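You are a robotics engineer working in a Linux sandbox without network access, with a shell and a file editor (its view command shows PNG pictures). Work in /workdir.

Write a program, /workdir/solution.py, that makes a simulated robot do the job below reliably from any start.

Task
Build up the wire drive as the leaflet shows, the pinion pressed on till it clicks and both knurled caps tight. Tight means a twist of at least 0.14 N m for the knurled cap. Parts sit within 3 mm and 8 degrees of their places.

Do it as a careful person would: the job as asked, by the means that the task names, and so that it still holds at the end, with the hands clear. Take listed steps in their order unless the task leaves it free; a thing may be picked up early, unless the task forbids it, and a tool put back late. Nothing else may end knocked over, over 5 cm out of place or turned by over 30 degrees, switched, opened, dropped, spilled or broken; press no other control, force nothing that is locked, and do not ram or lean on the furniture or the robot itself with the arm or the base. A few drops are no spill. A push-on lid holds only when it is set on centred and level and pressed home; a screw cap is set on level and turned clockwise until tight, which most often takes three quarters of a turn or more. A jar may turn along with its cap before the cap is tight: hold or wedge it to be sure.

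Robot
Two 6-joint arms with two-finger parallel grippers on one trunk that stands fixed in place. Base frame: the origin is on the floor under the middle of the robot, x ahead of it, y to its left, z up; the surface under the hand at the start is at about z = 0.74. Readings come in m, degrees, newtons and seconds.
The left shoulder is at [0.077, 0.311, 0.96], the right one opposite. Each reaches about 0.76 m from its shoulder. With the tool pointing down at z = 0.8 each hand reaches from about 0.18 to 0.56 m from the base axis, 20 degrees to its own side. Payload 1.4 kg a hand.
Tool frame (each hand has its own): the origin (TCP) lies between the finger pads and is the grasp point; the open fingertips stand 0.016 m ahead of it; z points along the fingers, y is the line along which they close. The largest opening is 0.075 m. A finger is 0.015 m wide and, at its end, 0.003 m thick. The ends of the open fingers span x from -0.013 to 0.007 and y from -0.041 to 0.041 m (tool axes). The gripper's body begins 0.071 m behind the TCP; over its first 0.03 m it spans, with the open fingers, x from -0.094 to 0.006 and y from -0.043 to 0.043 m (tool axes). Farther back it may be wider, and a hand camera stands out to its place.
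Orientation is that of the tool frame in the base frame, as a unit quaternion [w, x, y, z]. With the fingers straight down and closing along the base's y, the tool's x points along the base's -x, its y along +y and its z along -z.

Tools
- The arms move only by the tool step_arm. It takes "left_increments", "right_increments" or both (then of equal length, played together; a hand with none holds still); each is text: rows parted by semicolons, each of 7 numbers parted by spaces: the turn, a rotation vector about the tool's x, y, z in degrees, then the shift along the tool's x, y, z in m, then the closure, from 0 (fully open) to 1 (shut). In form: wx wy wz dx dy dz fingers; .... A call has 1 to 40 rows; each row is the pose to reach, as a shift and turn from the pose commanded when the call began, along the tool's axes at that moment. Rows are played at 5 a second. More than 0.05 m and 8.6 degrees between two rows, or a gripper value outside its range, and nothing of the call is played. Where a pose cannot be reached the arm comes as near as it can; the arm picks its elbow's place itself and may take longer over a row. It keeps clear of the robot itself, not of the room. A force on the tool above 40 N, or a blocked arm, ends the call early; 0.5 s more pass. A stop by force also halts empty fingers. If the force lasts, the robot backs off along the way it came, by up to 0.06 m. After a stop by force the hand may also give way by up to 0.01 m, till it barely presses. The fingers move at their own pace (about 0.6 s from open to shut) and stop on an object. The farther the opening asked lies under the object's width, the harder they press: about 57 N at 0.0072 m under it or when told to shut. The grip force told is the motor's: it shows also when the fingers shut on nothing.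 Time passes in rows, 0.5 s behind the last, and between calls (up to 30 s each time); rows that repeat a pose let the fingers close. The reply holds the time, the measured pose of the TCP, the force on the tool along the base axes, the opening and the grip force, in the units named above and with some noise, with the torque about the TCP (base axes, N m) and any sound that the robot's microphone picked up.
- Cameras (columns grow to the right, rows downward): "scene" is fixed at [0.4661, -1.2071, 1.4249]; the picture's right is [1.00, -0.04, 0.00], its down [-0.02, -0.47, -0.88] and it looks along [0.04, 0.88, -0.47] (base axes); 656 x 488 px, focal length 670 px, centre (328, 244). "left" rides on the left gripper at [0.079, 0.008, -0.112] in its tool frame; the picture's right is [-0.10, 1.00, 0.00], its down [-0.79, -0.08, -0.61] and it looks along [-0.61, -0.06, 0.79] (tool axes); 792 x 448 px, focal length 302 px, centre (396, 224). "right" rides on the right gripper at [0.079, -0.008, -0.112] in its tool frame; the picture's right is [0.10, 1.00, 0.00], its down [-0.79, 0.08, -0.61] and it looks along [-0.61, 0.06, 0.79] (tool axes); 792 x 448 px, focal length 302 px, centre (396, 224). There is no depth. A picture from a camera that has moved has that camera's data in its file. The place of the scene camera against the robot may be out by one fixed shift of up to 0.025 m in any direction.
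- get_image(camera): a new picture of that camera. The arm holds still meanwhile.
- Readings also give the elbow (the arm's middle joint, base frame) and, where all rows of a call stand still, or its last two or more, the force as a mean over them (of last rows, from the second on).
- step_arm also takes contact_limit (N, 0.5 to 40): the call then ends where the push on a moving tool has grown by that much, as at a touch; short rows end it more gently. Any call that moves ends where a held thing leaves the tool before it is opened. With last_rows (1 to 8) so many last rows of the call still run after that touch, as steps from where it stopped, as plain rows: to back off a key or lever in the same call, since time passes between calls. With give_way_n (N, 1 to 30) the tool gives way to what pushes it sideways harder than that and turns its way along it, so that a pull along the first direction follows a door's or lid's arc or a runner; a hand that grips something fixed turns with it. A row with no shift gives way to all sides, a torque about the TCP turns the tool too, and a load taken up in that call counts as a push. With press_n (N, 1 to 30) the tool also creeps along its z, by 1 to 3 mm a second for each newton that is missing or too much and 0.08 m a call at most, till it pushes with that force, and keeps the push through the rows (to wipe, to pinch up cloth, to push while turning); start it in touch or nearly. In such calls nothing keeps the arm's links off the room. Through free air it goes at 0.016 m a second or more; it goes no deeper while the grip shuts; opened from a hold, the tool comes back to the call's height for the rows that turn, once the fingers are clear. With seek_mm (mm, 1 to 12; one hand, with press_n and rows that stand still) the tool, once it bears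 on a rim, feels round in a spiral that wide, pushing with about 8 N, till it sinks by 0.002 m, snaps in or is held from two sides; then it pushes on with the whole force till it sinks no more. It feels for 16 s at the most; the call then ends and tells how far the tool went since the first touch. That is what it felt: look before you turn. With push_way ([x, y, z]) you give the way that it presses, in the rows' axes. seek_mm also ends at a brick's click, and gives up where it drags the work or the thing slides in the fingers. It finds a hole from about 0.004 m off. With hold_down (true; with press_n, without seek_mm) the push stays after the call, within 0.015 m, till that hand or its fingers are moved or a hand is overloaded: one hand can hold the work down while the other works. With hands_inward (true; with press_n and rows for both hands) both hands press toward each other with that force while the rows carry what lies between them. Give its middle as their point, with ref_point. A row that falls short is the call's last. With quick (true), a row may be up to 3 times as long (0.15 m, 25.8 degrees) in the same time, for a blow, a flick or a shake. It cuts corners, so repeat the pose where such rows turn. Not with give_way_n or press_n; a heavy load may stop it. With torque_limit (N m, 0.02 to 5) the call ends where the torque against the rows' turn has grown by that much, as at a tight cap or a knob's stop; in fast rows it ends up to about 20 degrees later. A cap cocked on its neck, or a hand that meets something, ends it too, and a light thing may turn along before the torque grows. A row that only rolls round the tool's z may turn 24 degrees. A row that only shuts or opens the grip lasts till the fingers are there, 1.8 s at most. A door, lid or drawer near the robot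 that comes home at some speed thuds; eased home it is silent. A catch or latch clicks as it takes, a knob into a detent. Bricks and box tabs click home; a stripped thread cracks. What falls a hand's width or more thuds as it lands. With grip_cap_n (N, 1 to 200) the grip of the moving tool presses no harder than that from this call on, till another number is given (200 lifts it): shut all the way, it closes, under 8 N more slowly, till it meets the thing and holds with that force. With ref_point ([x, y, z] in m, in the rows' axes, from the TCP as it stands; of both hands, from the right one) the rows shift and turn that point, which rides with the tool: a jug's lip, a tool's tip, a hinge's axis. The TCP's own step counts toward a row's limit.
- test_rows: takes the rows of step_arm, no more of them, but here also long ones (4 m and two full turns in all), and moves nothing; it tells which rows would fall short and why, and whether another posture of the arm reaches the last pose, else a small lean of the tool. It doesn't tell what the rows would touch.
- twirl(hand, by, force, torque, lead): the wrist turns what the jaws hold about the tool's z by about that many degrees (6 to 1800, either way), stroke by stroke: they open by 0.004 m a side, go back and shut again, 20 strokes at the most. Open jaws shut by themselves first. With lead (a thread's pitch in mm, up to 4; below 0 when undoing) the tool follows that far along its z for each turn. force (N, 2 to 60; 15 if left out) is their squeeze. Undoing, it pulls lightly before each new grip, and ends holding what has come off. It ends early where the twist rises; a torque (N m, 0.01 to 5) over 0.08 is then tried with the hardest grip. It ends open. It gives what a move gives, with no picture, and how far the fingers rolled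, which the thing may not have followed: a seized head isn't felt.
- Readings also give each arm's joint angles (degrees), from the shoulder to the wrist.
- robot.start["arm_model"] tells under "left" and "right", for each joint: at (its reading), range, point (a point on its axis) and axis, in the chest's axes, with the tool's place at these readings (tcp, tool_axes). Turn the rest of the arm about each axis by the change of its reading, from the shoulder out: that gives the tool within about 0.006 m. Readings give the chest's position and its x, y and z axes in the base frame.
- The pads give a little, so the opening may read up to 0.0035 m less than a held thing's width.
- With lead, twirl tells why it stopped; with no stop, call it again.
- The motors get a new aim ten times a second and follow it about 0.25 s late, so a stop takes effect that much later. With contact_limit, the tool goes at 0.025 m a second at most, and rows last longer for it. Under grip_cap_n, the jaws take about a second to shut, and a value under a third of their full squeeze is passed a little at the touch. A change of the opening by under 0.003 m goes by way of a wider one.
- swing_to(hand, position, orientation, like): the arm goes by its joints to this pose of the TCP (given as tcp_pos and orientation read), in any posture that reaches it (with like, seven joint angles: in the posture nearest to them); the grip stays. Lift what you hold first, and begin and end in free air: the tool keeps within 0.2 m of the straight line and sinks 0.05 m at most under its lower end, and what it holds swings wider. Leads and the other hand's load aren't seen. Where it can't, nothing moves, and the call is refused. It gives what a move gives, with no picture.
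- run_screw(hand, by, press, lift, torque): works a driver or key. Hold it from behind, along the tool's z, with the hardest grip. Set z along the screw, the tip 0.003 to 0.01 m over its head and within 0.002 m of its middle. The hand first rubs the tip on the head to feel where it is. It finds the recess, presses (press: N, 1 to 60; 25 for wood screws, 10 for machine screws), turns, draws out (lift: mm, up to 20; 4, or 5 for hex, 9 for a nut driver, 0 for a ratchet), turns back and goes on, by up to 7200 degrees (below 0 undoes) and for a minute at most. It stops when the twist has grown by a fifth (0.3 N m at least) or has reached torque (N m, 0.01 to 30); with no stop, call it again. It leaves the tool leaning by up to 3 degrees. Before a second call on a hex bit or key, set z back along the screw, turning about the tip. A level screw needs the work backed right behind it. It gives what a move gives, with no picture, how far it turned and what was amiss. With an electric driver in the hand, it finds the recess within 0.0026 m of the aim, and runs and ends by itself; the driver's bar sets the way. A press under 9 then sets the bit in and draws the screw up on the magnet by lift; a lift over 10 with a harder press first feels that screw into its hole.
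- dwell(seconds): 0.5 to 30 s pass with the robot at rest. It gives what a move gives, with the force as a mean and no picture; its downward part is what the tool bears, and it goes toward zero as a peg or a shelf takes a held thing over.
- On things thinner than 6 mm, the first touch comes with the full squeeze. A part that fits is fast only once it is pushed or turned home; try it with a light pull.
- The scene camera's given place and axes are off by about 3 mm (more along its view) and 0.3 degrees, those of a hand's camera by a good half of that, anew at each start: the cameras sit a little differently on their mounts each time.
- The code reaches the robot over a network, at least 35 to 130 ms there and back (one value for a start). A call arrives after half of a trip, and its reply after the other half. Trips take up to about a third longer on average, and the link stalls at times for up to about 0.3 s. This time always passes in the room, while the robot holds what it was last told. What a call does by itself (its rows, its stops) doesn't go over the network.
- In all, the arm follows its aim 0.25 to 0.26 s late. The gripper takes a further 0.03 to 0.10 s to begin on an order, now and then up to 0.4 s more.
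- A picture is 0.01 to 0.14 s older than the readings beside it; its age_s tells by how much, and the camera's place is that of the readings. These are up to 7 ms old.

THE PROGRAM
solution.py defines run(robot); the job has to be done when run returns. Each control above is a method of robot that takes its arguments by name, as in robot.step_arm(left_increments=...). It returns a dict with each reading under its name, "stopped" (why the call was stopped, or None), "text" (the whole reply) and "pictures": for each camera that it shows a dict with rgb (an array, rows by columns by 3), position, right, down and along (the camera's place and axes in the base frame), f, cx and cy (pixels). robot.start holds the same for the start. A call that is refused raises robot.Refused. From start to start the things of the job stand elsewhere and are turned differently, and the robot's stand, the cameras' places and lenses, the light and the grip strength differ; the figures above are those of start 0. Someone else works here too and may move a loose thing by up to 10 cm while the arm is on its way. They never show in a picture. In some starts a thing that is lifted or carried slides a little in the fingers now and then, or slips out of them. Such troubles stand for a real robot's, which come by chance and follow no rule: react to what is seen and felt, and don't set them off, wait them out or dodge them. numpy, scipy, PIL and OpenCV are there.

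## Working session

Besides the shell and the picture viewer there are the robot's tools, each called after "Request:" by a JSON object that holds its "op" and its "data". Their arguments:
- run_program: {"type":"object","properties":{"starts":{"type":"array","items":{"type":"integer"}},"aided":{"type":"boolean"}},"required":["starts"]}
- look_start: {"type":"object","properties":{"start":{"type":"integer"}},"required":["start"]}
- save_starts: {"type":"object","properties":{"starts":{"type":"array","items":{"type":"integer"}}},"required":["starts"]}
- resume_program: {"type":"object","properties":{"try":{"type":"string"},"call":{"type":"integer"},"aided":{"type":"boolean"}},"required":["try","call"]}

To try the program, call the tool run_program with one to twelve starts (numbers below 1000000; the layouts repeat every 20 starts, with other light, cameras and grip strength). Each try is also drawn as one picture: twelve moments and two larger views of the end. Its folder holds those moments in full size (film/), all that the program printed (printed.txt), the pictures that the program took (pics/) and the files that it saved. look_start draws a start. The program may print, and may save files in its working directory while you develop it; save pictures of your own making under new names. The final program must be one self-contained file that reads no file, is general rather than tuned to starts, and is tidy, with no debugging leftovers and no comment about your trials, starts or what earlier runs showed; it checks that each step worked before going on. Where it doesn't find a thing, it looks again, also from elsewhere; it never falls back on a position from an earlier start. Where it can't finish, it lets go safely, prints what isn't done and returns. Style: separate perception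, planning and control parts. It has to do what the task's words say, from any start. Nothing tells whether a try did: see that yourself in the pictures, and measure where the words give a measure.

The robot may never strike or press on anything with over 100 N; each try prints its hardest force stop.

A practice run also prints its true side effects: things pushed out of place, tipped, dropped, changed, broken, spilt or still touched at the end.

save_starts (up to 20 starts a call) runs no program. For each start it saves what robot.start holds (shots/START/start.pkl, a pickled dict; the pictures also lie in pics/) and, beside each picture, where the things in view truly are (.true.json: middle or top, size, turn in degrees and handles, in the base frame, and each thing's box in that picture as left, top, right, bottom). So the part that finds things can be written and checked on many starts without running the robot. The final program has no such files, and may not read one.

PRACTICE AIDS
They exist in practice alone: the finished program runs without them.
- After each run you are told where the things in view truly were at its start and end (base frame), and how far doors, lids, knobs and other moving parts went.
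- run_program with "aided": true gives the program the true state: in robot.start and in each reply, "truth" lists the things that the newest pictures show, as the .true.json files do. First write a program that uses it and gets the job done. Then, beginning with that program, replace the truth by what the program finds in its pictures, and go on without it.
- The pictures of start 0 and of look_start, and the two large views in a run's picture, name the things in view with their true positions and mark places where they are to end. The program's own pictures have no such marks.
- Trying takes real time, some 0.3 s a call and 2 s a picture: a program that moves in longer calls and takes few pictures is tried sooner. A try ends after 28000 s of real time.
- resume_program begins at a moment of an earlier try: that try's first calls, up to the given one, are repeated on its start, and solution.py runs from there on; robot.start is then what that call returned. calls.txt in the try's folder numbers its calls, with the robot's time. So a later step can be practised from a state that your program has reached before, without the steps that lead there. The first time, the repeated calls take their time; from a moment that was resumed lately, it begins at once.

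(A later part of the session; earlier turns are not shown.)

```bash
cd /workdir && cat src/g_plan.py
```

```text
# ----------------------------------------------------------------------------
# Planning: what stands where, grips that suit both ends of a part's way,
# and paths around things. All poses are in the housing's frame.
# ----------------------------------------------------------------------------

PAD, FINGERTIP = np.array([0, 0, 11.5 * MM]), np.array([0, 0, 15.5 * MM])
TILTS = (-30, -20, -10, 0, 8, 14, 20, 25, 30, 35, 40, 44, 50, 55)
LEAST_PLAY, STROKE_PLAY = 5 * MM, 14 * MM
RELAY_AREA = np.array([(-0.14, -0.34), (0.05, 0.42)])


class Scene:
    """What is believed to stand where."""

    def __init__(self):
        self.loose, self.fitted, self.holders = [], [], {}

    def loose_of(self, kind):
        return [part for part in self.loose if part.kind is kind]

    def unfitted(self, kind):
        return sum(step[0] is kind for step in STEPS) - sum(part.kind is kind for part in self.fitted)

    def fixtures(self, without=None):
        """The housing, first, with what is fitted to it, as (shape, pose)."""
        return [(HOUSING, np.eye(4))] + [(part.kind.shape, part.frame) for part in self.fitted if part is not without]

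    def things(self, without=None):
        holders = [(HOLDER, frame) for frame in self.holders.values()]
        loose = [(part.kind.shape, part.frame) for part in self.loose if part is not without]
        return self.fixtures(without) + holders + loose

    def landmark(self):
        """The housing as one shape with the round parts on it, which sit most exactly; and all other things."""
        shape, others = Shape().join(HOUSING), self.things()[1 + len(self.fitted):]
        for part in self.fitted:
            if part.kind.is_round:
                shape.join(part.kind.shape, part.frame[:3, 3], 0.5)
            else:
                others.append((part.kind.shape, part.frame))
        return shape.done(20), others

    def add(self, part):
        self.loose.append(part)
        if part.kind.rest and not part.is_stray:
            self.holders[part.kind] = part.frame

    def admit(self, new):
        """Takes in a sighting, unless it is faint or a better one stands against it."""
        kind = new.kind
        if new.score < 0.2 or any(kind.shape.meets(new.frame, *fixture) for fixture in self.fixtures()):
            return
        known = next((part for part in self.loose if part.is_like(new)), None)
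        if known:
            if new.score / new.distance > known.score / max(known.distance, 0.2):
                known.frame, known.distance = new.frame, new.distance
            known.score = max(known.score, new.score)
            self.loose.remove(known)
            self.add(known)
        else:
            rivals = [part for part in self.loose if part.meets(new) or new.meets(part)]
            kin = [part for part in self.loose_of(kind) if part not in rivals]
            if len(kin) >= self.unfitted(kind) and new.score < 0.45:
                rivals.append(min(kin, key=lambda part: part.score))
            if any(part.score >= new.score for part in rivals):
                return
            log('  new', kind.name, '%.2f' % new.score, mm(new.frame[:3, 3]), round(yaw_of(new.frame)), [part.kind.name for part in rivals]) #D
            self.loose = [part for part in self.loose if part not in rivals]
            self.add(new)


class Terrain:
    """The heights of things on a millimetre grid, widened by several margins."""

    MARGINS = (1, 2, 3, 4, 6, 10, 15)
    CORNER = WORK_AREA[0]

    def __init__(self, things):
        heights = np.full(np.round((WORK_AREA[1] - self.CORNER) / MM).astype(int), BENCH, np.float32)
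        for shape, frame in things:
            for planes, _, _, corners in shape.solids:
                cells = (apply(frame, corners)[:, :2] - self.CORNER) / MM
                low, high = (np.clip(edge, 0, heights.shape).astype(int) for edge in (cells.min(0), cells.max(0) + 1))
                normals = planes[:, :3] @ frame[:3, :3].T
                places = (np.moveaxis(np.mgrid[low[0]:high[0], low[1]:high[1]], 0, -1) + 0.5) * MM + self.CORNER
                rises = np.where(np.abs(normals[:, 2]) < 1e-4, 1e-4, normals[:, 2])
                levels = (normals @ frame[:3, 3] - planes[:, 3] - places @ normals[:, :2].T) / rises
                top, bottom = levels[..., rises > 0].min(-1), levels[..., rises < 0].max(-1)
                patch = heights[low[0]:high[0], low[1]:high[1]]
                patch[...] = np.where(top > bottom, np.maximum(patch, top), patch)
        self.things, self.maps, self.highest = things, [], heights.max()
        for growth in np.diff((0,) + self.MARGINS):
            span = np.arange(-growth, growth + 1)
            reach = growth + (0.5 if len(self.maps) % 2 else 0.2)
            heights = cv2.dilate(heights, np.uint8(np.hypot(span, span[:, None]) <= reach))
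            self.maps.append(heights)

    def gap(self, points):
        """Roughly how far the points keep from the things themselves, under overhangs too."""
        return min(shape.gap(apply(inverse(frame), points)) for shape, frame in self.things)

    def clearance(self, frames, cloud, above=np.inf):
        """The widest margin that the cloud keeps at each pose, in m; 0 if none.
        Upward it need keep no more than `above`."""
        frames = np.float32(frames)
        points = frames[:, None, :3, 3] + np.float32(cloud) @ frames[:, :3, :3].transpose(0, 2, 1)
        owner, index = np.nonzero(points[..., 2] < self.highest + self.MARGINS[-1] * MM)
        points = points[owner, index]
        cells = np.clip(((points[:, :2] - self.CORNER) / MM).astype(int), 0, np.array(self.maps[0].shape) - 1)
        result, heights = np.full(len(frames), self.MARGINS[-1] * MM), points[:, 2]
        for level in reversed(range(len(self.MARGINS))):
            near = heights < self.maps[level][cells[:, 0], cells[:, 1]] + min(self.MARGINS[level] * MM, above)
            owner, cells, heights = owner[near], cells[near], heights[near]
            result[owner] = self.MARGINS[level - 1] * MM if level else 0.0
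        return result


class Grip:
    """A hold with the hand's yaw, tilt and roll, and so the tool's pose in the part's frame."""

    def __init__(self, hold, yaw, tilt, roll=0):
        self.yaw, self.tilt = yaw, tilt #D
        rotation = turn((np.radians(roll), 0, 0)) @ tool_rotation(yaw, tilt)
        self.hold, self.tool = hold, pose(hold.middle - rotation @ PAD, rotation)
        self.slant = 180 - lean_of(self.tool)

    def keeps_clear(self, shape):
        """Whether the hand comes in and shuts without meeting the rest of the part."""
        wide, narrow = (hand_cloud(self.hold.width + play) for play in (self.hold.play, 2.5 * MM))
        ways_in = [wide + np.array([x, 0, -12]) * MM for x in (-4, 4)]
        return shape.gap(apply(self.tool, np.vstack([wide, narrow] + ways_in))) > 0.5 * MM

    def leaning(self, angle):
        """The part's pose when it leans by this angle, so that the hand slants that much less."""
        return pose(rotation=turn(np.radians(angle) * unit(np.cross(UP, self.tool[:3, 2]))))


@functools.lru_cache(None)
def usual_grips(kind):
    return [Grip(hold, yaw, tilt) for hold in kind.holds for yaw in hold.yaws for tilt in TILTS]


@functools.lru_cache(None)
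def all_grips(kind):
    return [Grip(hold, *angles) for hold in kind.holds + kind.spare_holds
            for angles in itertools.product(hold.yaws, range(-180, 180, 5), hold.rolls)]


class Move:
    """One hand takes a part with a grip, as if it stood at `source`, and brings it to `target`."""

    def __init__(self, side, grip, source, target, cost):
        self.side, self.grip, self.source, self.target, self.cost = side, grip, source, target, cost


def backed_off(tools, distance):
    """Tool poses drawn back, half along the vertical and half along their fingers."""
    return shifted(tools, distance * unit(UP - tools[..., :3, 2]))


class Planner:
    # The hand's camera and wrist in the tool's frame, and how far they must keep from the robot's axis.
    HINDMOST, TRUNK_RADIUS = np.array([(0.086, 0, -0.121, 1), (-0.044, 0, -0.205, 1)]), 0.21

    def __init__(self, calibration):
        self.calibration, self.failures = calibration, []

    def misgiving(self, side, grip):
        """The extra cost of a grip that is like those of moves which have failed."""
        alike = [move.grip for move in self.failures if move.side == side and move.grip.hold is grip.hold]
        return 5 * sum(distance_between(other.tool, grip.tool)[1] < 12 for other in alike) ** 2

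    def postures(self, side, tools):
        """The postures for these tool poses, and the room each leaves: below 0 if out of reach."""
        angles, reached = self.calibration.readings_for(side, tools)
        hindmost = (self.calibration.housing @ tools @ self.HINDMOST.T)[:, :2]
        reached &= np.linalg.norm(hindmost, axis=1).min(1) > self.TRUNK_RADIUS
        return angles, np.where(reached, self.calibration.chains[side].room(angles), -99.0)

    def strain(self, side, tools, rise):
        """What it costs to work at each pose and to rise from it; infinite if out of reach."""
        costs = np.full(len(tools), np.inf)
        slant = np.degrees(np.arccos(np.clip(-tools[:, 2, 2], -1, 1)))
        hopeful = np.flatnonzero(slant < 65)
        if len(hopeful):
            angles, room = self.postures(side, tools[hopeful])
            good = room >= 2
            hopeful, angles, room = hopeful[good], angles[good], room[good]
        if len(hopeful):
            room = np.minimum(room, self.postures(side, raised(tools[hopeful], rise))[1])
            wrist = np.degrees(np.abs(angles[:, 4:] - (np.pi / 2, 0))) @ (0.05, 0.02)
            costs[hopeful] = np.where(room < 2, np.inf, 0.8 * np.maximum(12 - room, 0) + wrist)
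        return costs + 0.1 * slant + 0.3 * np.maximum(slant - 35, 0)

    @staticmethod
    def crowding(tools, opening, terrain):
        """What it costs to come so near to things; infinite if the hand would touch one."""
        cloud = hand_cloud(opening)
        body = cloud[:, 2] < -25 * MM
        free = terrain.clearance(tools, cloud[body]) - 2 * MM
        for back in (0, 12 * MM, 25 * MM):
            free = np.minimum(free, terrain.clearance(backed_off(tools, back), cloud[~body], 0.8 * MM))
        return np.where(free < 0.5 * MM, np.inf, 3.0 * np.maximum(4 - free / MM, 0))

    def costs(self, side, frames, grips, rise, terrain, play=LEAST_PLAY):
        """The cost of each grip at each pose of a part, as an array of grips by poses."""
        tools = (frames[None] @ np.array([grip.tool for grip in grips])[:, None]).reshape(-1, 4, 4)
        costs = self.strain(side, tools, rise)
        for hold in {grip.hold for grip in grips}:
            chosen = np.repeat([grip.hold is hold for grip in grips], len(frames)) & np.isfinite(costs)
            costs[chosen] += hold.cost / 2 + self.crowding(tools[chosen], hold.width + min(hold.play, play), terrain)
        return costs.reshape(len(grips), len(frames))

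    def opening(self, tool, hold, terrain):
        """How wide to open: so that the fingers keep as far from the part as from its neighbours."""
        for play in np.arange(hold.play, LEAST_PLAY, -2 * MM):
            cloud = hand_cloud(hold.width + play)
            if terrain.clearance(tool[None], cloud[cloud[:, 2] > -45 * MM], 0.0)[0] >= min(play / 2, 3 * MM):
                return hold.width + play
        return hold.width + min(hold.play, LEAST_PLAY)

    def ends(self, kind, frame, rise, terrain, grips):
        """For each hand and grip that suits a part at this pose: the cost, and the pose as spun for it."""
        frames, ends = kind.spun(frame), {}
        for side in self.calibration.chains:
            for grip, costs in zip(grips, self.costs(side, frames, grips, rise, terrain)):
                if np.isfinite(costs.min()):
                    ends[side, grip] = costs.min() + self.misgiving(side, grip), frames[costs.argmin()]
        return ends

    @staticmethod
    def direct(takings, settings):
        """The cheapest move between two ends, or None."""
        moves = [Move(*key, takings[key][1], settings[key][1], takings[key][0] + settings[key][0])
                 for key in takings if key in settings]
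        return min(moves, key=lambda move: move.cost, default=None)

    def shortlist(self, kind, ends):
        """Yields for each hand the few best of these grips, with their costs and poses."""
        for side in self.calibration.chains:
            grips = sorted((grip for hand, grip in ends if hand == side),
                           key=lambda grip: ends[side, grip][0] + 1.5 * max(grip.slant - 45, 0))
            usable = (grip for grip in grips if grip in usual_grips(kind) or grip.keeps_clear(kind.shape))
            for grip in itertools.islice(usable, 4):
                yield (side, grip, *ends[side, grip])

    def relay(self, kind, takings, settings, terrain):
        """The move to a free spot on the bench that makes for the cheapest way on, or None.
        A fallen part that the hand cannot turn upright at once is let go leaning as little as may be,
        and so that it can be gripped again with the hand slanting the other way."""
        room = grid(np.array([(-0.02, -0.02), (0.021, 0.021)]), 0.005, 0.02)
        spots = [spot for spot in grid(RELAY_AREA, 0.06, BENCH) if terrain.clearance(pose(spot)[None], room)[0] > 0.01]
        yaws = range(0, 360, 20)
        places = np.array([level_pose(spot, yaw) for spot in spots for yaw in yaws])

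        def costs_at(side, grip, lean=0.0, height=0.0):
            frames = places @ kind.resting_on(grip.leaning(lean), height)
            cramped = terrain.clearance(frames, kind.shape.cloud, -1 * MM) < 11 * MM
            return frames, np.where(cramped, np.inf, self.costs(side, frames, [grip], HOVER, terrain)[0])

        onward, moves = np.full(len(places), 70.0), []
        for side, grip, cost, _ in self.shortlist(kind, settings):
            onward = np.minimum(onward, cost + costs_at(side, grip)[1])
        alike = onward.reshape(len(spots), min(len(kind.spins), len(yaws)), -1)
        onward = np.broadcast_to(alike.min(1, keepdims=True), alike.shape).ravel()
        for side, grip, cost, source in self.shortlist(kind, takings):
            for lean in np.unique(np.maximum(grip.slant - np.r_[0, 15, 30:56:5], 0).round()):
                frames, costs = costs_at(side, grip, lean)
                if np.isfinite(costs.min()):
                    costs += cost + 20 * np.linalg.norm(frames[:, :3, 3] - source[:3, 3], axis=1)
                    regrip = np.minimum(costs_at(side, grip, grip.slant + 42, 40 * MM)[1], 60)
                    costs += 80 + 2 * lean + regrip if lean else onward
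                    moves.append(Move(side, grip, source, frames[costs.argmin()], costs.min()))
                    break
        return min((move for move in moves if np.isfinite(move.cost)), key=lambda move: move.cost, default=None)

    @staticmethod
    def shoves():
        """Yields ways to slide a part: the heading of its far side, the shift, the fingertip's offset
        to the side and its depth, and rotations of the tool. The fingers either lie flat across the part,
        which reaches farthest, or stand steeply behind it."""
        for heading, veer, offset in itertools.product(range(-100, 101, 4), (-20, 0, 20), (-5 * MM, 0, 5 * MM)):
            flat = [tool_rotation(heading, tilt) @ turn_z(roll) for tilt in (45, 52, 58, 63) for roll in (-90, 90)]
            yield heading, turn_z(heading + veer) @ (-60 * MM, 0, 0), offset, 0.0, flat
        steep = [tool_rotation(yaw, tilt) @ turn_z(roll)
                 for yaw in range(-120, 121, 30) for tilt in (15, 35) for roll in (-90, 0, 90)]
        for heading, length in itertools.product(range(-180, 180, 12), (35 * MM, 60 * MM)):
            yield heading, turn_z(heading) @ (-length, 0, 0), 0.0, 5 * MM, steep

    def shove(self, part, terrain):
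        """How to slide out a part that no grip suits: the hand, the tool's pose with its shut fingers
        just beyond the part's upper edge, and the shift; or None. It is not pushed behind the housing,
        and off the plate only as a last resort."""
        body = apply(part.frame, part.kind.shape.cloud)
        crown = body[body[:, 2] > body[:, 2].max() - 2 * MM]
        middle, shares, options = np.r_[crown[:, :2].mean(0), body[:, 2].max()], np.linspace(0, 1, 5), []

        @functools.lru_cache(None)
        def hindrance(*shift):
            gaps = np.array([terrain.gap(body + share * np.array(shift)) for share in shares])
            end = middle + shift
            if gaps.min() < min(gaps[0] - 1.5 * MM, 4 * MM) or end[0] > max(middle[0], 60 * MM):
                return np.inf
            room = terrain.clearance(pose(shift)[None], body, -1 * MM)[0]
            return 50 * (end[2] > 0 > ground_at(end)) - (np.minimum(gaps, 30 * MM).mean() + room) / MM

        for heading, shift, offset, depth, rotations in self.shoves():
            awkwardness = hindrance(*shift) + (0.1 * abs(shift @ turn_z(heading)[:, 1]) + 0.4 * abs(offset)) / MM
            if np.isinf(awkwardness):
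                continue
            ahead, aside, _ = ((crown - middle) @ turn_z(heading)).T
            tip = middle + turn_z(heading) @ (ahead[np.abs(aside) < 7 * MM].max(initial=0) + 9 * MM, offset, 0)
            tools = np.array([pose(tip + share * shift - r @ FINGERTIP, r) for r in rotations for share in shares])
            crowding = np.maximum(4 - terrain.clearance(raised(tools, -depth), hand_cloud(0.0), 0.8 * MM) / MM, 0)
            for side in self.calibration.chains:
                costs = self.strain(side, tools, HOVER) + np.where(crowding < 3.5, 6 * crowding, np.inf)
                for tool, way in zip(tools[::len(shares)], costs.reshape(len(rotations), -1)):
                    options.append((way.mean() + awkwardness, side, tool, shift))
        best = min(options, key=lambda option: option[0], default=[np.inf])
        return best[1:] if np.isfinite(best[0]) else None

    def stroke(self, cap, terrain):
        """The longest clockwise turn of a cap about its axis: the hand, the tool's pose at the start,
        and the angle; or None. The elbow stays well bent, since a stretched arm wanders."""
        frames = np.array([cap @ level_pose((0, 0, 0), -spin) for spin in range(0, 720, 6)])
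        grips, strokes = usual_grips(CAP), []
        for side in self.calibration.chains:
            one_round = self.costs(side, frames[:60], grips, HOVER, terrain, STROKE_PLAY)
            for grip, costs in zip(grips, np.tile(one_round, 2)):
                postures = self.postures(side, frames @ grip.tool)[0]
                good = np.r_[np.abs(np.diff(postures, axis=0)).max(1) < 0.2, False] & (costs < 12)
                good &= postures[:, Chain.ELBOW] > np.radians(50)
                for first in np.flatnonzero(good[:60]):
                    count = min(np.argmin(good[first:]), 26)
                    if count > 6:
                        cost = costs[first:first + count].mean() - count
                        strokes.append((cost, side, frames[first] @ grip.tool, 6 * (count - 1)))
        return min(strokes, key=lambda stroke: stroke[0])[1:] if strokes else None

    def lifted(self, side, tool, height):
        """The posture with the tool raised, and drawn toward the shoulder if its reach calls for it."""
        shoulder = apply(inverse(self.calibration.housing), self.calibration.chains[side].shoulder)
        inward = unit((shoulder - tool[:3, 3]) * (1, 1, 0))
        tools = [shifted(tool, UP * height + inward * pull) for pull in np.arange(0, 0.15, 0.01)]
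        angles, room = self.postures(side, tools)
        return angles[np.argmax(room >= 0)] if np.any(room >= 0) else None

    def route(self, side, angles, goal, cloud, terrain):
        """Postures that lead to the goal, clear of the terrain and no higher than need be; or None."""
        (last,), (room,) = self.postures(side, [goal])
        if room < -6:
            return None
        ends = np.array([self.calibration.tools(side, angles), goal])
        snug = terrain.clearance(ends, cloud)

        def is_clear(first, second):
            steps = np.linspace(first, second, 2 + int(np.degrees(np.abs(second - first).max()) / 1.5))
            tools = self.calibration.tools(side, steps)
            away = np.linalg.norm(tools[:, None, :3, 3] - ends[:, :3, 3], axis=2)
            needed = np.minimum((snug - 2.5 * MM + 0.12 * away).min(1), 14 * MM)
            return np.all(terrain.clearance(tools, cloud) >= needed)

        def ways_up(tool, posture):
            """For each height, a posture that can be reached straight up or else veering to a side."""
            yield 0.0, posture
            for rise in (0.02, 0.045, 0.08, 0.12, 0.17, 0.23):
                for veer in np.vstack([np.zeros(3), Shape.spokes(UP, 8) * 0.35 * rise]):
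                    via = self.lifted(side, shifted(tool, veer), rise)
                    if via is not None and is_clear(posture, via):
                        yield rise, via
                        break

        firsts, seconds = dict(ways_up(ends[0], angles)), dict(ways_up(goal, last))
        for up, down in sorted(itertools.product(firsts, seconds), key=sum):
            if is_clear(firsts[up], seconds[down]):
                return np.array([firsts[up], seconds[down], last])
        return None
```

```bash
cd /workdir && cat src/f_chain.py && cat t33.py && ls runs | tr '\n' ' '
```

```text
# ----------------------------------------------------------------------------
# The arms' kinematics, and their calibration against the housing.
# Joint angles are in radians here.
# ----------------------------------------------------------------------------

def tool_rotation(yaw, tilt):
    """Fingers down, then tilted so that they point ahead, and turned to the yaw."""
    return turn_z(yaw) @ turn((0, -np.radians(tilt), 0)) @ np.diag([-1.0, 1.0, -1.0])


class Chain:
    """One arm's joints. Every method takes one posture or an array of them."""

    USED = [0, 1, 3, 4, 5, 6]
    ELBOW = 2

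    def __init__(self, start, side):
        model = start["arm_model"][side]
        chest = pose(start["chest position"], Rotation.from_matrix(np.transpose(start["chest axes"])).as_matrix())
        self.rest = np.radians(model["at"])[self.USED]
        self.low, self.high = np.radians(model["range"])[self.USED].T
        self.axes = unit(np.array(model["axis"])[self.USED]) @ chest[:3, :3].T
        self.points = apply(chest, model["point"])[self.USED]
        self.end = chest @ pose(model["tcp"], Rotation.from_matrix(np.transpose(model["tool_axes"])).as_matrix())
        self.twists = np.zeros((6, 4, 4))
        self.twists[:, :3, :3] = np.cross(np.eye(3)[None], self.axes[:, None])
        self.twists[:, :3, 3] = -np.cross(self.axes, self.points)
        self.shoulder = self.points[0]

    def forward(self, angles):
        """The tool's pose, and each joint's axis and a point on it."""
        change = (np.asarray(angles) - self.rest)[..., None, None]
        moves = np.eye(4) + np.sin(change) * self.twists + (1 - np.cos(change)) * (self.twists @ self.twists)
        for joint in range(1, 6):
            moves[..., joint, :, :] = moves[..., joint - 1, :, :] @ moves[..., joint, :, :]
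        axes = (moves[..., :3, :3] @ self.axes[..., None])[..., 0]
        points = (moves[..., :3, :3] @ self.points[..., None])[..., 0] + moves[..., :3, 3]
        return moves[..., 5, :, :] @ self.end, axes, points

    def tool(self, angles):
        return self.forward(angles)[0]

    def solve(self, targets, guess=None):
        """The postures for an array of tool poses, and which of them were reached."""
        targets, lever = np.asarray(targets), 0.2
        if guess is None:
            offset = targets[:, :2, 3] - self.shoulder[:2]
            bearing = np.arctan2(offset[:, 1], offset[:, 0])
            heading = np.arctan2(-targets[:, 0, 1], targets[:, 1, 1])
            guess = np.tile(np.radians([0.0, 45, 70, 55, 90, 0]), (len(targets), 1))
            guess[:, 0], guess[:, 5] = bearing, np.radians(wrap(np.degrees(bearing - heading)))
        postures, open_ = np.broadcast_to(guess, (len(targets), 6)).copy(), np.arange(len(targets))
        for _ in range(16):
            tools, axes, points = self.forward(postures[open_])
            twist = np.cross(tools[:, :3, :3], targets[open_, :3, :3], axis=1).sum(2) / 2
            miss = np.c_[targets[open_, :3, 3] - tools[:, :3, 3], lever * twist]
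            rates = np.concatenate([np.cross(axes, tools[:, None, :3, 3] - points), lever * axes], axis=2)
            step = np.linalg.solve(rates @ rates.transpose(0, 2, 1) + 2e-5 * np.eye(6), rates @ miss[..., None])[..., 0]
            postures[open_] += step / np.maximum(1.0, np.abs(step).max(1, keepdims=True) / 0.4)
            postures[:, self.ELBOW] = np.maximum(postures[:, self.ELBOW], np.radians(22))
            open_ = open_[np.abs(miss).max(1) > 2e-5]
            if not len(open_):
                break
        return postures, np.abs(self.tool(postures) - targets).max((1, 2)) < 3e-4

    def room(self, angles):
        """How many degrees a posture keeps from the joints' limits and from a straight elbow."""
        limits = np.minimum(angles - self.low, self.high - angles).min(-1)
        return np.minimum(np.degrees(limits), np.degrees(angles[..., self.ELBOW]) - 30)

    def loads(self, angles):
        """The joints' torques under the arm's own weight, in N m."""
        tool, axes, points = self.forward(angles)
        arm = (points[..., 1:4, :] + points[..., 2:5, :]) / 2
        wrist = points[..., 5:, :] + np.array([[0], [0.06]]) * tool[..., None, :3, 2]
        levers = np.concatenate([arm, wrist], axis=-2)[..., None, :, :] - points[..., None, :]
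        masses = np.triu(np.ones((6, 5)), -1) * (1.4, 1.0, 0.45, 0.4, 0.6)
        return np.sum(np.cross(np.sum(levers * masses[..., None], axis=-2), -9.81 * UP) * axes, axis=-1)


class Calibration:
    """Estimates the housing's pose together with how each arm differs from its readings: an offset
    and a sag under load for each joint, and a shift of the tool. It takes and gives poses in the
    housing's frame; until that is sighted, the middle of the search area stands in for it."""

    MEAN = np.r_[np.zeros(6), np.radians([0, 0, 0.1, 0.05, 0.25, 0]), np.zeros(3)]
    DEVIATION = np.r_[np.radians([1.5, 1.5, 1.5, 2.5, 2.5, 3]), np.radians([1e-3, 0.06, 0.15, 0.2, 0.2, 1e-3]),
                      np.full(3, 2 * MM)]
    PLAY = spread(0.6, 0.18)

    def __init__(self, chains):
        self.chains, self.sightings = chains, []
        self.columns = {side: np.arange(15) + 15 * i for i, side in enumerate(chains)}
        self.errors = np.tile(self.MEAN, 2)
        self.housing = level_pose(SEARCH_MIDDLE)
        self.covariance = None

    def offsets(self, side, loads):
        errors = self.errors[self.columns[side]]
        return errors[:6] + errors[6:12] * loads

    def shift(self, side):
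        return pose(self.errors[self.columns[side]][12:])

    def tools(self, side, angles):
        """The tool's true poses at these readings."""
        chain = self.chains[side]
        return inverse(self.housing) @ chain.tool(angles + self.offsets(side, chain.loads(angles))) @ self.shift(side)

    def sensitivity(self, side, angles, loads):
        """The tool's true pose in the base frame, and how it changes with the errors."""
        tool, axes, points = self.chains[side].forward(angles + self.offsets(side, loads))
        tool = tool @ self.shift(side)
        joints = np.vstack([(np.cross(axes, tool[:3, 3] - points) @ tool[:3, :3]).T, (axes @ tool[:3, :3]).T])
        rates = np.zeros((6, 36))
        rates[:, self.columns[side]] = np.hstack([joints, joints * loads, np.eye(6, 3)])
        return tool, rates

    def readings_for(self, side, tools, guess=None):
        """The joint readings at which the tool truly stands at these poses, and which can be reached."""
        chain = self.chains[side]
        angles, reached = chain.solve(self.housing @ np.asarray(tools) @ inverse(self.shift(side)), guess)
        return angles - self.offsets(side, chain.loads(angles - self.offsets(side, chain.loads(angles)))), reached

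    def doubt(self, side, angles):
        """The covariance of the housing's pose as seen from the tool."""
        tool, rates = self.sensitivity(side, angles, self.chains[side].loads(angles))
        seen = inverse(tool) @ self.housing
        rates = carrier(seen) @ rates
        rates[:, 30:] = -np.eye(6)
        return rates @ self.covariance @ rates.T + carried(self.PLAY, seen)

    def add(self, side, angles, seen, covariance):
        """Takes in the housing's pose as seen in the tool's frame."""
        weight = np.linalg.inv(4 * covariance + carried(self.PLAY, seen))
        if not self.sightings:
            self.housing = self.housing @ self.tools(side, angles) @ seen
        self.sightings.append((side, angles, self.chains[side].loads(angles), seen, weight))
        stiffness = np.r_[np.tile(self.DEVIATION, 2), 1, 1, 1, np.radians([0.05, 0.05]), 1] ** -2
        for round_ in range(3 if len(self.sightings) < 14 else 2):
            information = np.diag(stiffness)
            tilt = np.cross(UP, self.housing[2, :3])
            pull = stiffness * np.r_[np.tile(self.MEAN, 2) - self.errors, 0, 0, 0, tilt[:2], 0]
            for hand, posture, loads, sight, weight in self.sightings:
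                tool, rates = self.sensitivity(hand, posture, loads)
                rates, miss = carrier(sight) @ rates, step_between(self.housing, tool @ sight)
                rates[:, 30:] = -np.eye(6)
                if round_:
                    weight = weight / max(1.0, miss @ weight @ miss / 20)
                information += rates.T @ weight @ rates
                pull -= rates.T @ weight @ miss
            self.covariance = np.linalg.inv(information)
            step = self.covariance @ pull
            self.errors, self.housing = self.errors + step[:30], nudged(self.housing, step[30:])


from kv import *
import types,random
L=pickle.load(open('layouts.pkl','rb'));start=pickle.load(open('runs/007_start0/start.pkl','rb'))
C=Calibration({s:Chain(start,s) for s in('left','right')});C.housing=HTRUE;P=Planner(C)
def com(kind):
    hs=[ConvexHull(s[3]) for s in kind.shape.solids];w=np.array([h.volume for h in hs])
    return sum(a*s[3].mean(0) for a,s in zip(w,kind.shape.solids))/w.sum()
def settle(kind,frame,ground):
    c=com(kind);V=kind.shape.corners-c;R=frame[:3,:3].copy();u=R[2].copy();u0=u.copy()
    for st in [0.03]*150+[0.01]*30+[0.003]*30+[0.0007]*20:
        cand=unit(np.vstack([u,u+st*Shape.spokes(u,48)]));u=cand[np.argmin((-V@cand.T).max(0)+1e-9*np.arange(49))]
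    ax=np.cross(R@u,UP);R=turn(unit(ax)*np.arccos(np.clip(u@u0,-1,1)))@R
    f=pose(apply(frame,c),R)@pose(-c);return kind.settled(kind.right_way_up(kind.resting_on(f,ground)))
def routes(m,p,S):
    park=inverse(HTRUE)@pose((0.25,0.46*(1 if m.side=='left' else -1),1.0),tool_rotation(20*(1 if m.side=='left' else -1),0));q=lambda T:P.postures(m.side,[T])[0][0]
    a,b=m.source@m.grip.tool,m.target@m.grip.tool;w=m.grip.hold.width;bad=''
    if P.route(m.side,q(park),backed_off(a,0.045),hand_cloud(w+0.01),Terrain(S.things())) is None: bad+=' NOPATH1'
    cl=np.vstack([hand_cloud(w),apply(inverse(m.grip.tool),p.kind.shape.cloud)])
    if P.route(m.side,q(raised(a,p.rise-0.002)),raised(b,(p.kind.entry if m.target[2,3]>-0.01 else 0)+HOVER),cl,Terrain(S.things(p))) is None: bad+=' NOPATH2'
    return bad
def mkjob(S):
    job=Job.__new__(Job);job.scene=S;job.planner=P;job.rig=types.SimpleNamespace(terrain=lambda w=None:Terrain(S.things(w)));return job
def trial(seed,names):
    rnd=np.random.default_rng(seed);n=int(rnd.integers(20));idx=[i for i,(k,_) in enumerate(STEPS) if not names or any(a in k.name for a in names)];i=idx[seed%len(idx)]
    S=Scene();S.loose=tparts(L[n]);S.holders={p.kind:p.frame for p in S.loose if p.kind.rest}
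    for p in S.loose: p.frame=p.kind.settled(p.frame)
    for k,pos in STEPS[:i]:
        ps=S.loose_of(k)
        if ps: S.loose.remove(ps[0])
        S.fitted.append(Part(k,pose(np.array(pos)*MM)))
    kind,pos=STEPS[i];seat=pose(np.array(pos)*MM)
    if not S.loose_of(kind): return
    p=S.loose_of(kind)[0];T=Terrain(S.things(p));src=p.middle
    for _ in range(300):
        at=src+(seat[:3,3]-src)*rnd.uniform(0,1)+rnd.normal(0,0.025,3);ground=0.0 if HOUSING.gap(at[None]*(1,1,0))<=1e-4 else BENCH
        f=settle(kind,pose(at,Rotation.random(random_state=rnd).as_matrix())@pose(-kind.shape.middle),ground)
        if T.clearance(raised(f,1.5*MM)[None],kind.shape.cloud,0)[0]>0: break
    else: return
    p.frame=f;job=mkjob(S);out='%d L%d %s %s lean %.0f:'%(seed,n,kind.name,mm(p.middle).astype(int),lean_of(f));t=time.time();end='ENDLESS'
    S.loose=[q for q in S.loose]
    for it in range(6):
        q,m=job.plan(kind,seat)
        if q is not p: end='ok';break
        if not m:
            h=P.shove(p,Terrain(S.things(p)))
            if not h: end='STUCK';break
            out+=' hook%s sl%.0f'%(mm(h[2]).astype(int)[:2],180-lean_of(h[1]));p.frame=shifted(p.frame,h[2]*0.75);g=0.0 if HOUSING.gap(p.middle[None]*(1,1,0))<=1e-4 else BENCH;p.frame=settle(kind,p.frame,g);continue
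        w=lambda F:180-lean_of(F@m.grip.tool)
        out+=' [%s h%d %d/%d sl %.0f>%.0f c%.0f%s'%(m.side[0],(kind.holds+kind.spare_holds).index(m.grip.hold),m.grip.yaw,m.grip.tilt,w(m.source),w(m.target),m.cost,routes(m,p,S))
        if np.allclose(m.target[:3,3],seat[:3,3]): out+=' seat]';end='ok';break
        p.frame=m.target if lean_of(m.target)<0.1 else settle(kind,m.target,BENCH);out+=' %.0f>%.0f]'%(lean_of(m.target),lean_of(p.frame))
    print(out,end,'%.0fs'%(time.time()-t),flush=True)
if __name__=='__main__':
    for seed in range(int(sys.argv[1]),int(sys.argv[2]),2): trial(seed,sys.argv[3:])
002_start1 003_start0 004_start0 005_start0 005_start10 005_start6 006_start0 007_start0 008_start0 009_start10 009_start13 009_start15 009_start18 009_start19 009_start2 009_start4 009_start5 009_start6 009_start7 009_start9 010_start0 010_start6 011_start0 011_start6 012_start1 012_start11 012_start3 012_start9 013_start1 013_start14 014_start0 014_start6 015_start0 015_start9 016_start0 017_start0 018_start0 018_start3 018_start8 019_start5 020_start17 020_start2 021_start19 021_start5 022_start19 022_start5 023_start5 024_start5 025_start5 026_start5 027_start13 027_start18 027_start19 027_start4 027_start5 028_start4 029_start4 030_start4 031_start4 032_start4 033_start10 033_start19 033_start4 033_start5 034_start1 034_start11 034_start12 034_start14 034_start15 034_start16 034_start6 034_start7 034_start9 035_start20 035_start22 035_start23 035_start27 035_start29 035_start31 036_start1 036_start15 036_start16 037_start41 037_start42 037_start43 037_start44 038_start44 038_start45 038_start46 038_start47 039_start44 039_start48 039_start49 040_start100 040_start101 040_start102 040_start103 040_start104 040_start105 
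```

```bash
cd /workdir && cat src/c_models.py
```

```text
# ----------------------------------------------------------------------------
# Models of the housing, the hand and the parts. The housing's origin lies on
# its plate between the two studs, x to the back and y to the inlet; a part's
# origin lies under its bore or body, with the axes that it has when fitted.
# ----------------------------------------------------------------------------

PLATE_HEIGHT = 68 * MM
HOLDER_HEIGHT = 17.5 * MM
BENCH = -PLATE_HEIGHT
FULL_OPENING = 75 * MM
HOVER = 13 * MM
THREAD_LENGTH, THREAD_PITCH = 5 * MM, 1.25 * MM


def housing_shape():
    front, back, half, thickness, corner = -37.6, 72.7, 107.7, 10.0, 7
    outline = [(x, side * y) for side in (1, -1) for x, y in
               ((front, half - 4), (front + 4, half), (back - 4, half), (back, half - 4))]
    shape = Shape().solid([(x, y, z) for x, y in outline for z in (0, -thickness)])
    for start, end, outward in (((front, corner - half), (front, half - corner), (-1, 0)),
                                ((back, corner - half), (back, half - corner), (1, 0)),
                                ((front + corner, -half), (back - corner, -half), (0, -1)),
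                                ((front + corner, half), (back - corner, half), (0, 1))):
        shape.line((*start, -0.3), (*end, -0.3), (*outward, 1), Shape.OUTLINE, 0.3)
        shape.line((*start, -thickness), (*end, -thickness), (*outward, -1), Shape.OUTLINE, 0.3)
    shape.slot((15.4, 22.2), (-7.2, 7.2), 0).slot((15.5, 22.1), (84.8, 99.2), 0)
    shape.pin(-14, 0, 3.9, 0, 14.9, 2.8, foot=Shape.NOOK)
    for side in (1, -1):
        shape.pin(0, side * 32, 4.9, 0, 23.9, 2.8, foot=Shape.NOOK).pin(0, side * 32, 4, 23.9, 29.7, 2.8, foot=None)
        shape.pin(-10, side * 68, 8, 0, 15, foot=Shape.NOOK, head=None)
        shape.pin(-10, side * 68, 4, 15, 35.6, 2.8, foot=Shape.NOOK)
        shape.pin(52, side * 13, 3.9, 0, 30.6, 2.8, foot=Shape.NOOK)
        shape.mass((front, back), (side * 102, side * 108), (-68, -thickness))
        shape.mass((front, back), (side * 108, side * 128), (-68, -60))
    shape.rod((18.8, -57, 16.7), (18.8, -123.7, 16.7), 2.5, 0.3).mass((8, 30), (-102, -82), (0, 26))
    return shape.mass((-38, 45), (-28, 28), (-62, -thickness)).mass((45, 125), (-27, 27), (-68, -12)).done(20)


def finger_shape(side):
    """One finger, its inner face at y = 0. A section: z, back and front x, inner y, thickness there."""
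    sections = ((15.5, -6.6, 5.3, 0, 3, 3), (-12.4, -29.6, 6.3, 0.6, 5, 7.1),
                (-36, -51, 7, 2.2, 8, 16.2), (-57, -75, 7, 2.2, 22, 27))
    rings = [np.array([(back, side * inner, z), (front, side * inner, z),
                       (back, side * thin, z), (front, side * thick, z)])
             for z, back, front, inner, thin, thick in sections]
    shape = Shape()
    for low, high in zip(rings, rings[1:]):
        shape.solid(np.vstack([low, high]))
        if high[0, 2] > -40:
            shape.line(low[3], high[3], (1, side, 0.3), Shape.OUTLINE)
        if high[0, 2] > -20:
            shape.line(low[0], high[0], (-1, -side, 0.5), Shape.OUTLINE)
            shape.line(low[0], low[1], (0, -side, 1), Shape.OUTLINE).line(low[1], low[3], (1, 0, 1), Shape.OUTLINE)
    return shape.mass((-94, 7), (0, side * 27), (-57, -68)).done(3.5)


HOUSING = housing_shape()
FINGERS = {side: finger_shape(side) for side in (1, -1)}
PALM = Shape().mass((-94, 7), (-55, 55), (-100, -61)).done(7)
CAMERA = [(x, y, z) for x, z in ((96, -98), (61, -124), (76, -144), (111, -117)) for y in (-26, 26)]
WRIST = Shape().pin(-44, 0, 36, -205, -100, head=None, foot=None, sides=False).solid(CAMERA).mass(
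    (-10, 80), (-18, 18), (-140, -118)).done(8)
HOLDER = Shape().mass((-17, 17), (-31, 31), (-17.5, 0)).done(20)


def ground_at(point):
    """The height of the plate or the bench, whichever lies under a point."""
    return BENCH * (HOUSING.gap(np.array([[point[0], point[1], -1 * MM]])) > 0)


def fingers_at(tool, opening):
    return [(shape, tool @ pose((0, side * opening / 2, 0))) for side, shape in FINGERS.items()]


def hand_cloud(opening):
    fingers = [apply(frame, shape.cloud) for shape, frame in fingers_at(np.eye(4), opening)]
    return np.vstack(fingers + [PALM.cloud, WRIST.cloud])


def finger_pair(opening):
    """The outlines of both fingers as one shape, in the tool's frame."""
    shape = Shape().mass((-94, 7), (-55, 55), (-100, -57))
    for side, finger in FINGERS.items():
        shape.rows += [rows + np.r_[0, side * opening / 2, np.zeros(10), 1, 0] for rows in finger.rows]
    return shape.done(50)


def pressure_arm_shape(side):
    def joined(middle):
        return abs(middle[1] - side * 26) < 0.5 or abs(middle[1]) < 6 or middle[0] < -16

    def on_seam(middle):
        return abs(middle[2] - 21) < 0.1

    x, y = -17.6, side * 19.4
    shape = Shape().pin(0, 0, 8.2, 0, 33, 0.3).mark(4.5, top=33, bottom=0)
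    shape.pin(x, y, 6.7, 0, 9.2, head=None).pin(x, y, 15, 9.2, 20.7, 0.3)
    shape.pin(x, y, 7.4, 20.7, 33, foot=Shape.NOOK, head=None).ring((x, y, 33), 3.7, Shape.PAINT)
    shape.prism([(a, side * b) for a, b in ((6.3, 5), (1.6, 26), (-19.3, 26), (-18.7, 12.6), (-6.5, 5.2))],
                22.2, 33, creases=True, bare=joined)
    shape.prism([(a, side * b) for a, b in ((1.6, 26), (-19.3, 26), (-12, 49.8), (-0.4, 49.8))],
                22.2, 33, creases=True, bare=lambda middle: abs(middle[1] - side * 26) < 0.5)
    shape.box((-12, -0.4), sorted((side * 45.7, side * 66.5)), (0, 21), creases=True, bare=on_seam)
    prong = ((66.5, 21), (66.5, 33), (61, 33), (59.1, 30.2), (59.1, 21))
    return shape.block([(a, side * b, z) for a in (-12, -0.4) for b, z in prong], creases=True, bare=on_seam).done()


def guide_shape(half):
    body = Shape().box((-6, 6), (-half, half), (0, 24.6), 1.0)
    for side in (1, -1):
        body.line((side * 5.2, 1 - half, 23.8), (side * 5.2, half - 1, 23.8), (side, 0, 1), Shape.NOOK, softness=3)
        body.line((-5, side * (half - 0.8), 23.8), (5, side * (half - 0.8), 23.8), (0, side, 1), Shape.NOOK, softness=3)
        body.ring((0, side * (half + 0.1), 14.5), 1.1, (0.4, 1.1), axis=np.array([0, side, 0]))
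    return body.box((-3, 3), (-6.8, 6.8), (-6.9, 0), bare=lambda middle: middle[2] > -1).done()


def toothed_shape(radius, height):
    disc = Shape().pin(0, 0, radius, 0, height, head=None, foot=None)
    disc.ring((0, 0, height), radius - 0.1, Shape.OUTLINE, 1)
    return disc.ring((0, 0, 0), radius - 0.1, Shape.OUTLINE, 1, upward=-1)


class Hold:
    """A way to grip a part (mm): the point between the pads, the hand's yaws in the part's frame,
    the width gripped, how much wider the jaws may open, and how the hand may roll about the part's x."""

    def __init__(self, middle, yaws, width, play=16, cost=0.0, rolls=(0,)):
        self.middle, self.yaws, self.cost, self.rolls = np.array(middle) * MM, yaws, cost, rolls
        self.width, self.play = width * MM, play * MM


class Kind:
    """A kind of part. `spots` tells what shows at some points on and around it, `spare_holds` how
    else to grip it once it has fallen, `entry` how far over its seat it meets its pin or slot, `rest`
    how high it stands in its holder, and `swing` which way it turns on its pin to clear the feed roll."""

    def __init__(self, name, shape, spots, holds, spare_holds, entry, is_round=False, is_reversible=False,
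                 rest=0.0, swing=0):
        self.name, self.shape, self.holds, self.spare_holds = name, shape, holds, spare_holds
        self.spots = {stuff: np.array(points) * MM for stuff, points in spots.items()}
        self.is_round, self.is_reversible = is_round, is_reversible
        self.entry, self.rest, self.swing = entry * MM, rest, swing
        self.height = shape.corners[:, 2].max()
        self.yaws = [0] if is_round else range(-90, 90, 6) if rest else range(0, 360, 6)
        self.spins = range(0, 360, 10 if is_round else 180 if rest else 360)

    def spun(self, frame):
        """The poses in which the part looks as it does in this one."""
        return np.array([frame @ level_pose((0, 0, 0), spin) for spin in self.spins])

    def spun_like(self, frame, other):
        """Of the poses in which the part looks as it does in this one, the nearest to the other."""
        wanted = yaw_of(inverse(frame) @ other)
        spin = wanted if self.is_round else min(self.spins, key=lambda spin: abs(wrap(spin - wanted)))
        return frame @ level_pose((0, 0, 0), spin)

    def rolled(self, frame, angle):
        """The pose turned about the x axis through the part's middle."""
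        return turned_about(frame, apply(frame, self.shape.middle), turn(frame[:3, 0] * np.radians(angle)))

    def right_way_up(self, frame):
        return self.rolled(frame, 180) if self.is_reversible and frame[2, 2] < 0 else frame

    def resting_on(self, frame, height):
        return raised(frame, height - apply(frame, self.shape.corners)[:, 2].min())

    def is_laid_out(self, frame):
        """Whether the part stands upright on the bench or in its holder."""
        return lean_of(frame) < 0.1 and abs(frame[2, 3] - BENCH - self.rest) < 0.5 * MM

    def settled(self, frame):
        """A measured pose, made exact if the part seems to stand upright on a level or to touch one."""
        if lean_of(frame) < 5:
            middle = apply(frame, self.shape.middle)
            frame = turned_about(frame, middle, turn(np.cross(frame[:3, 2], UP)))
            if abs(frame[2, 3] - BENCH - self.rest) < 3 * MM:
                return level_pose((*frame[:2, 3], BENCH + self.rest), yaw_of(frame))
        touching = (self.resting_on(frame, height) for height in (BENCH, 0.0))
        return next((other for other in touching if -2.5 * MM < (other - frame)[2, 3] < 5 * MM), frame)


def circle(radius, z, count=8):
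    return [(x, y, z) for x, y, _ in Shape.spokes(UP, count) * radius]


def pressure_arm(name, side):
    steel = [(0, 7, 33), (-6, 12, 33), (-4, 20, 33), (-12, 26, 33), (-4, 30, 33), (-10, 35, 33), (-6, 46, 33),
             (-6, 63, 33), (-27, 19, 21), (-24, 27, 21), (-24, 11, 21), (0, -6, 33)]
    around = [(15, 0), (0, -15), (-16, -8), (-40, 19), (-34, 36), (-20, 50), (-6, 74), (8, 56), (9, 35), (12, 18)]
    spots = {"steel": [(x, side * y, z) for x, y, z in steel], "bench": [(x, side * y, 0) for x, y in around]}
    holds = [Hold((-3.5, side * 21.6, 29.5), [0, 180], 59.7, 3.5, 6),
             Hold((-11, side * 19.4, 29.5), [side * -78, side * 102], 27.5),
             Hold((-8.5, side * 9.4, 29.5), [side * 45, side * -135], 41.8, 12, 5)]
    any_yaw = range(0, 360, 15)
    spare_holds = [Hold((-17.6, side * 19.4, 15), any_yaw, 30, 8), Hold((-12.6, side * 13.9, 15), holds[2].yaws, 49.4),
                   Hold((0, 0, 8), any_yaw, 16.4, 8, 8), Hold((0, 0, 26), any_yaw, 16.4, 8, 8),
                   Hold((-6.2, side * 56.1, 10), [0, 180], 20.8, 8, 10),
                   Hold((-6.2, side * 56.1, 14), [90, -90], 11.6, 8, 10)]
    return Kind(name, pressure_arm_shape(side), spots, holds, spare_holds, 31, swing=-side)


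def guide(name, half, stuff):
    spots = {stuff: [(x, y, z) for x in (-3, 3) for y in (-7, 0, 7) for z in (8, 22)],
             "wood": [(x, y, 0) for x, y in ((-11, -11), (-11, 11), (11, -11), (11, 11), (0, -17), (0, 17))]}
    holds = [Hold((0, 0, 18), [0], 2 * half), Hold((2.5, 0, 20.5), [0], 2 * half, cost=2),
             Hold((0, 0, 18), [90], 12, cost=6)]
    spare_holds = [Hold((x, 0, z), [0], 2 * half, cost=18 - z) for x in (-3.5, 3.5) for z in (8, 18)]
    spare_holds += [Hold((0, y, z), [90], 12, cost=18 - z) for y in (-4, 4) for z in (8, 18)]
    spare_holds += [Hold((0, y, 8.85), [0], 31.5, cost=12, rolls=(90, -90)) for y in (0, 4)]
    return Kind(name, guide_shape(half), spots, holds, spare_holds, 7, rest=HOLDER_HEIGHT)


PINION = Kind("pinion", toothed_shape(14.65, 8.5).pin(0, 0, 9, 8.5, 19.7, foot=None, head=None)
              .mark(8, top=20.85).mark(4.1, bottom=0).done(),
              {"steel": circle(4, 21, 4) + circle(11, 8.5), "bench": circle(21, 0)},
              [Hold((0, 0, 17.5), [0], 18)], [Hold((0, 0, z), [0], 27.5, 14) for z in (2, 4.5)], 14, True)
GEAR = Kind("drive gear", toothed_shape(21.93, 8.9).pin(0, 0, 9.15, 8.9, 22, 1.2, foot=Shape.NOOK)
            .mark(5.05, top=22, bottom=0).done(), {"cream": circle(16, 9, 12), "bench": circle(28, 0)},
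            [Hold((0, 0, 17.5), [0], 18)], [Hold((0, 0, 4.5), [0], 41.5, 14)], 29.5, True)
ROLL = Kind("feed roll", Shape().pin(0, 0, 18.55, -0.3, 12, 1.5).mark(12.8, top=12, bottom=-0.3)
            .mark(15.9, top=12, bottom=-0.3).mark(9.3, top=11.4, bottom=0.3).done(),
            {"orange": circle(14.5, 12, 12), "bench": circle(25, 0)},
            [Hold((0, 0, 8.5), [0], 37, 14)], [], 13, True, is_reversible=True)
CAP = Kind("knurled cap", Shape().pin(0, 0, 13, -0.1, 15.7, 0.2, head=Shape.CREASE, foot=Shape.CREASE)
           .mark(4.1, bottom=0).done(),
           {"black": circle(9, 15, 6) + circle(9, 4, 6), "bench": circle(19, 0)},
           [Hold((0, 0, 11), [0], 26)], [Hold((0, 0, z), [0], 26) for z in (4.5, 7.8)], 7, True)
BLUE_GUIDE, BRASS_GUIDE = guide("blue wire guide", 9.9, "blue"), guide("brass wire guide", 10.9, "brass")
INLET_ARM, OUTLET_ARM = pressure_arm("inlet pressure arm", 1), pressure_arm("outlet pressure arm", -1)
TENSIONER = Kind("tensioner", Shape().pin(0, 0, 8, 0, 21.3, 0.3, head=Shape.CREASE, foot=Shape.CREASE)
                 .mark(4.2, top=21.3, bottom=0).rod((8, 0, 10.7), (64.2, 0, 10.7), 2.9, foot=None, head=None)
                 .rod((64.2, 0, 10.7), (96.4, 0, 10.7), 10.75, 2.5).done(),
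                 {"red": [(x, y, 13) for x in (84, 92) for y in (-5, 5)],
                  "shiny": [(x, 0, 11) for x in (-4, 4, 16, 28, 40, 52)],
                  "bench": [(x, y, 0) for x, y in ((-15, 0), (20, -11), (20, 11), (45, -11), (45, 11), (105, 0))]},
                 [Hold((34, 0, 11), [0, 180], 6), Hold((0, 0, 14), range(-60, 61, 10), 16, cost=8)],
                 [Hold((x, 0, 10.7), [0, 180], 6, 12, rolls=range(-60, 61, 10)) for x in (34, 50)],
                 21, is_reversible=True)

# The leaflet's steps: a kind of part, and where its origin sits on the housing (mm).
STEPS = [(PINION, (-14, 0, 0)), (GEAR, (0, 32, 0)), (GEAR, (0, -32, 0)), (ROLL, (0, 32, 9)), (ROLL, (0, -32, 9)),
         (BLUE_GUIDE, (18.8, 92, 0)), (BRASS_GUIDE, (18.8, 0, 0)), (CAP, (0, 32, 22.6)), (CAP, (0, -32, 22.6)),
         (INLET_ARM, (52, 13, 0)), (OUTLET_ARM, (52, -13, 0)), (TENSIONER, (-10, 68, 15)), (TENSIONER, (-10, -68, 15))]
```

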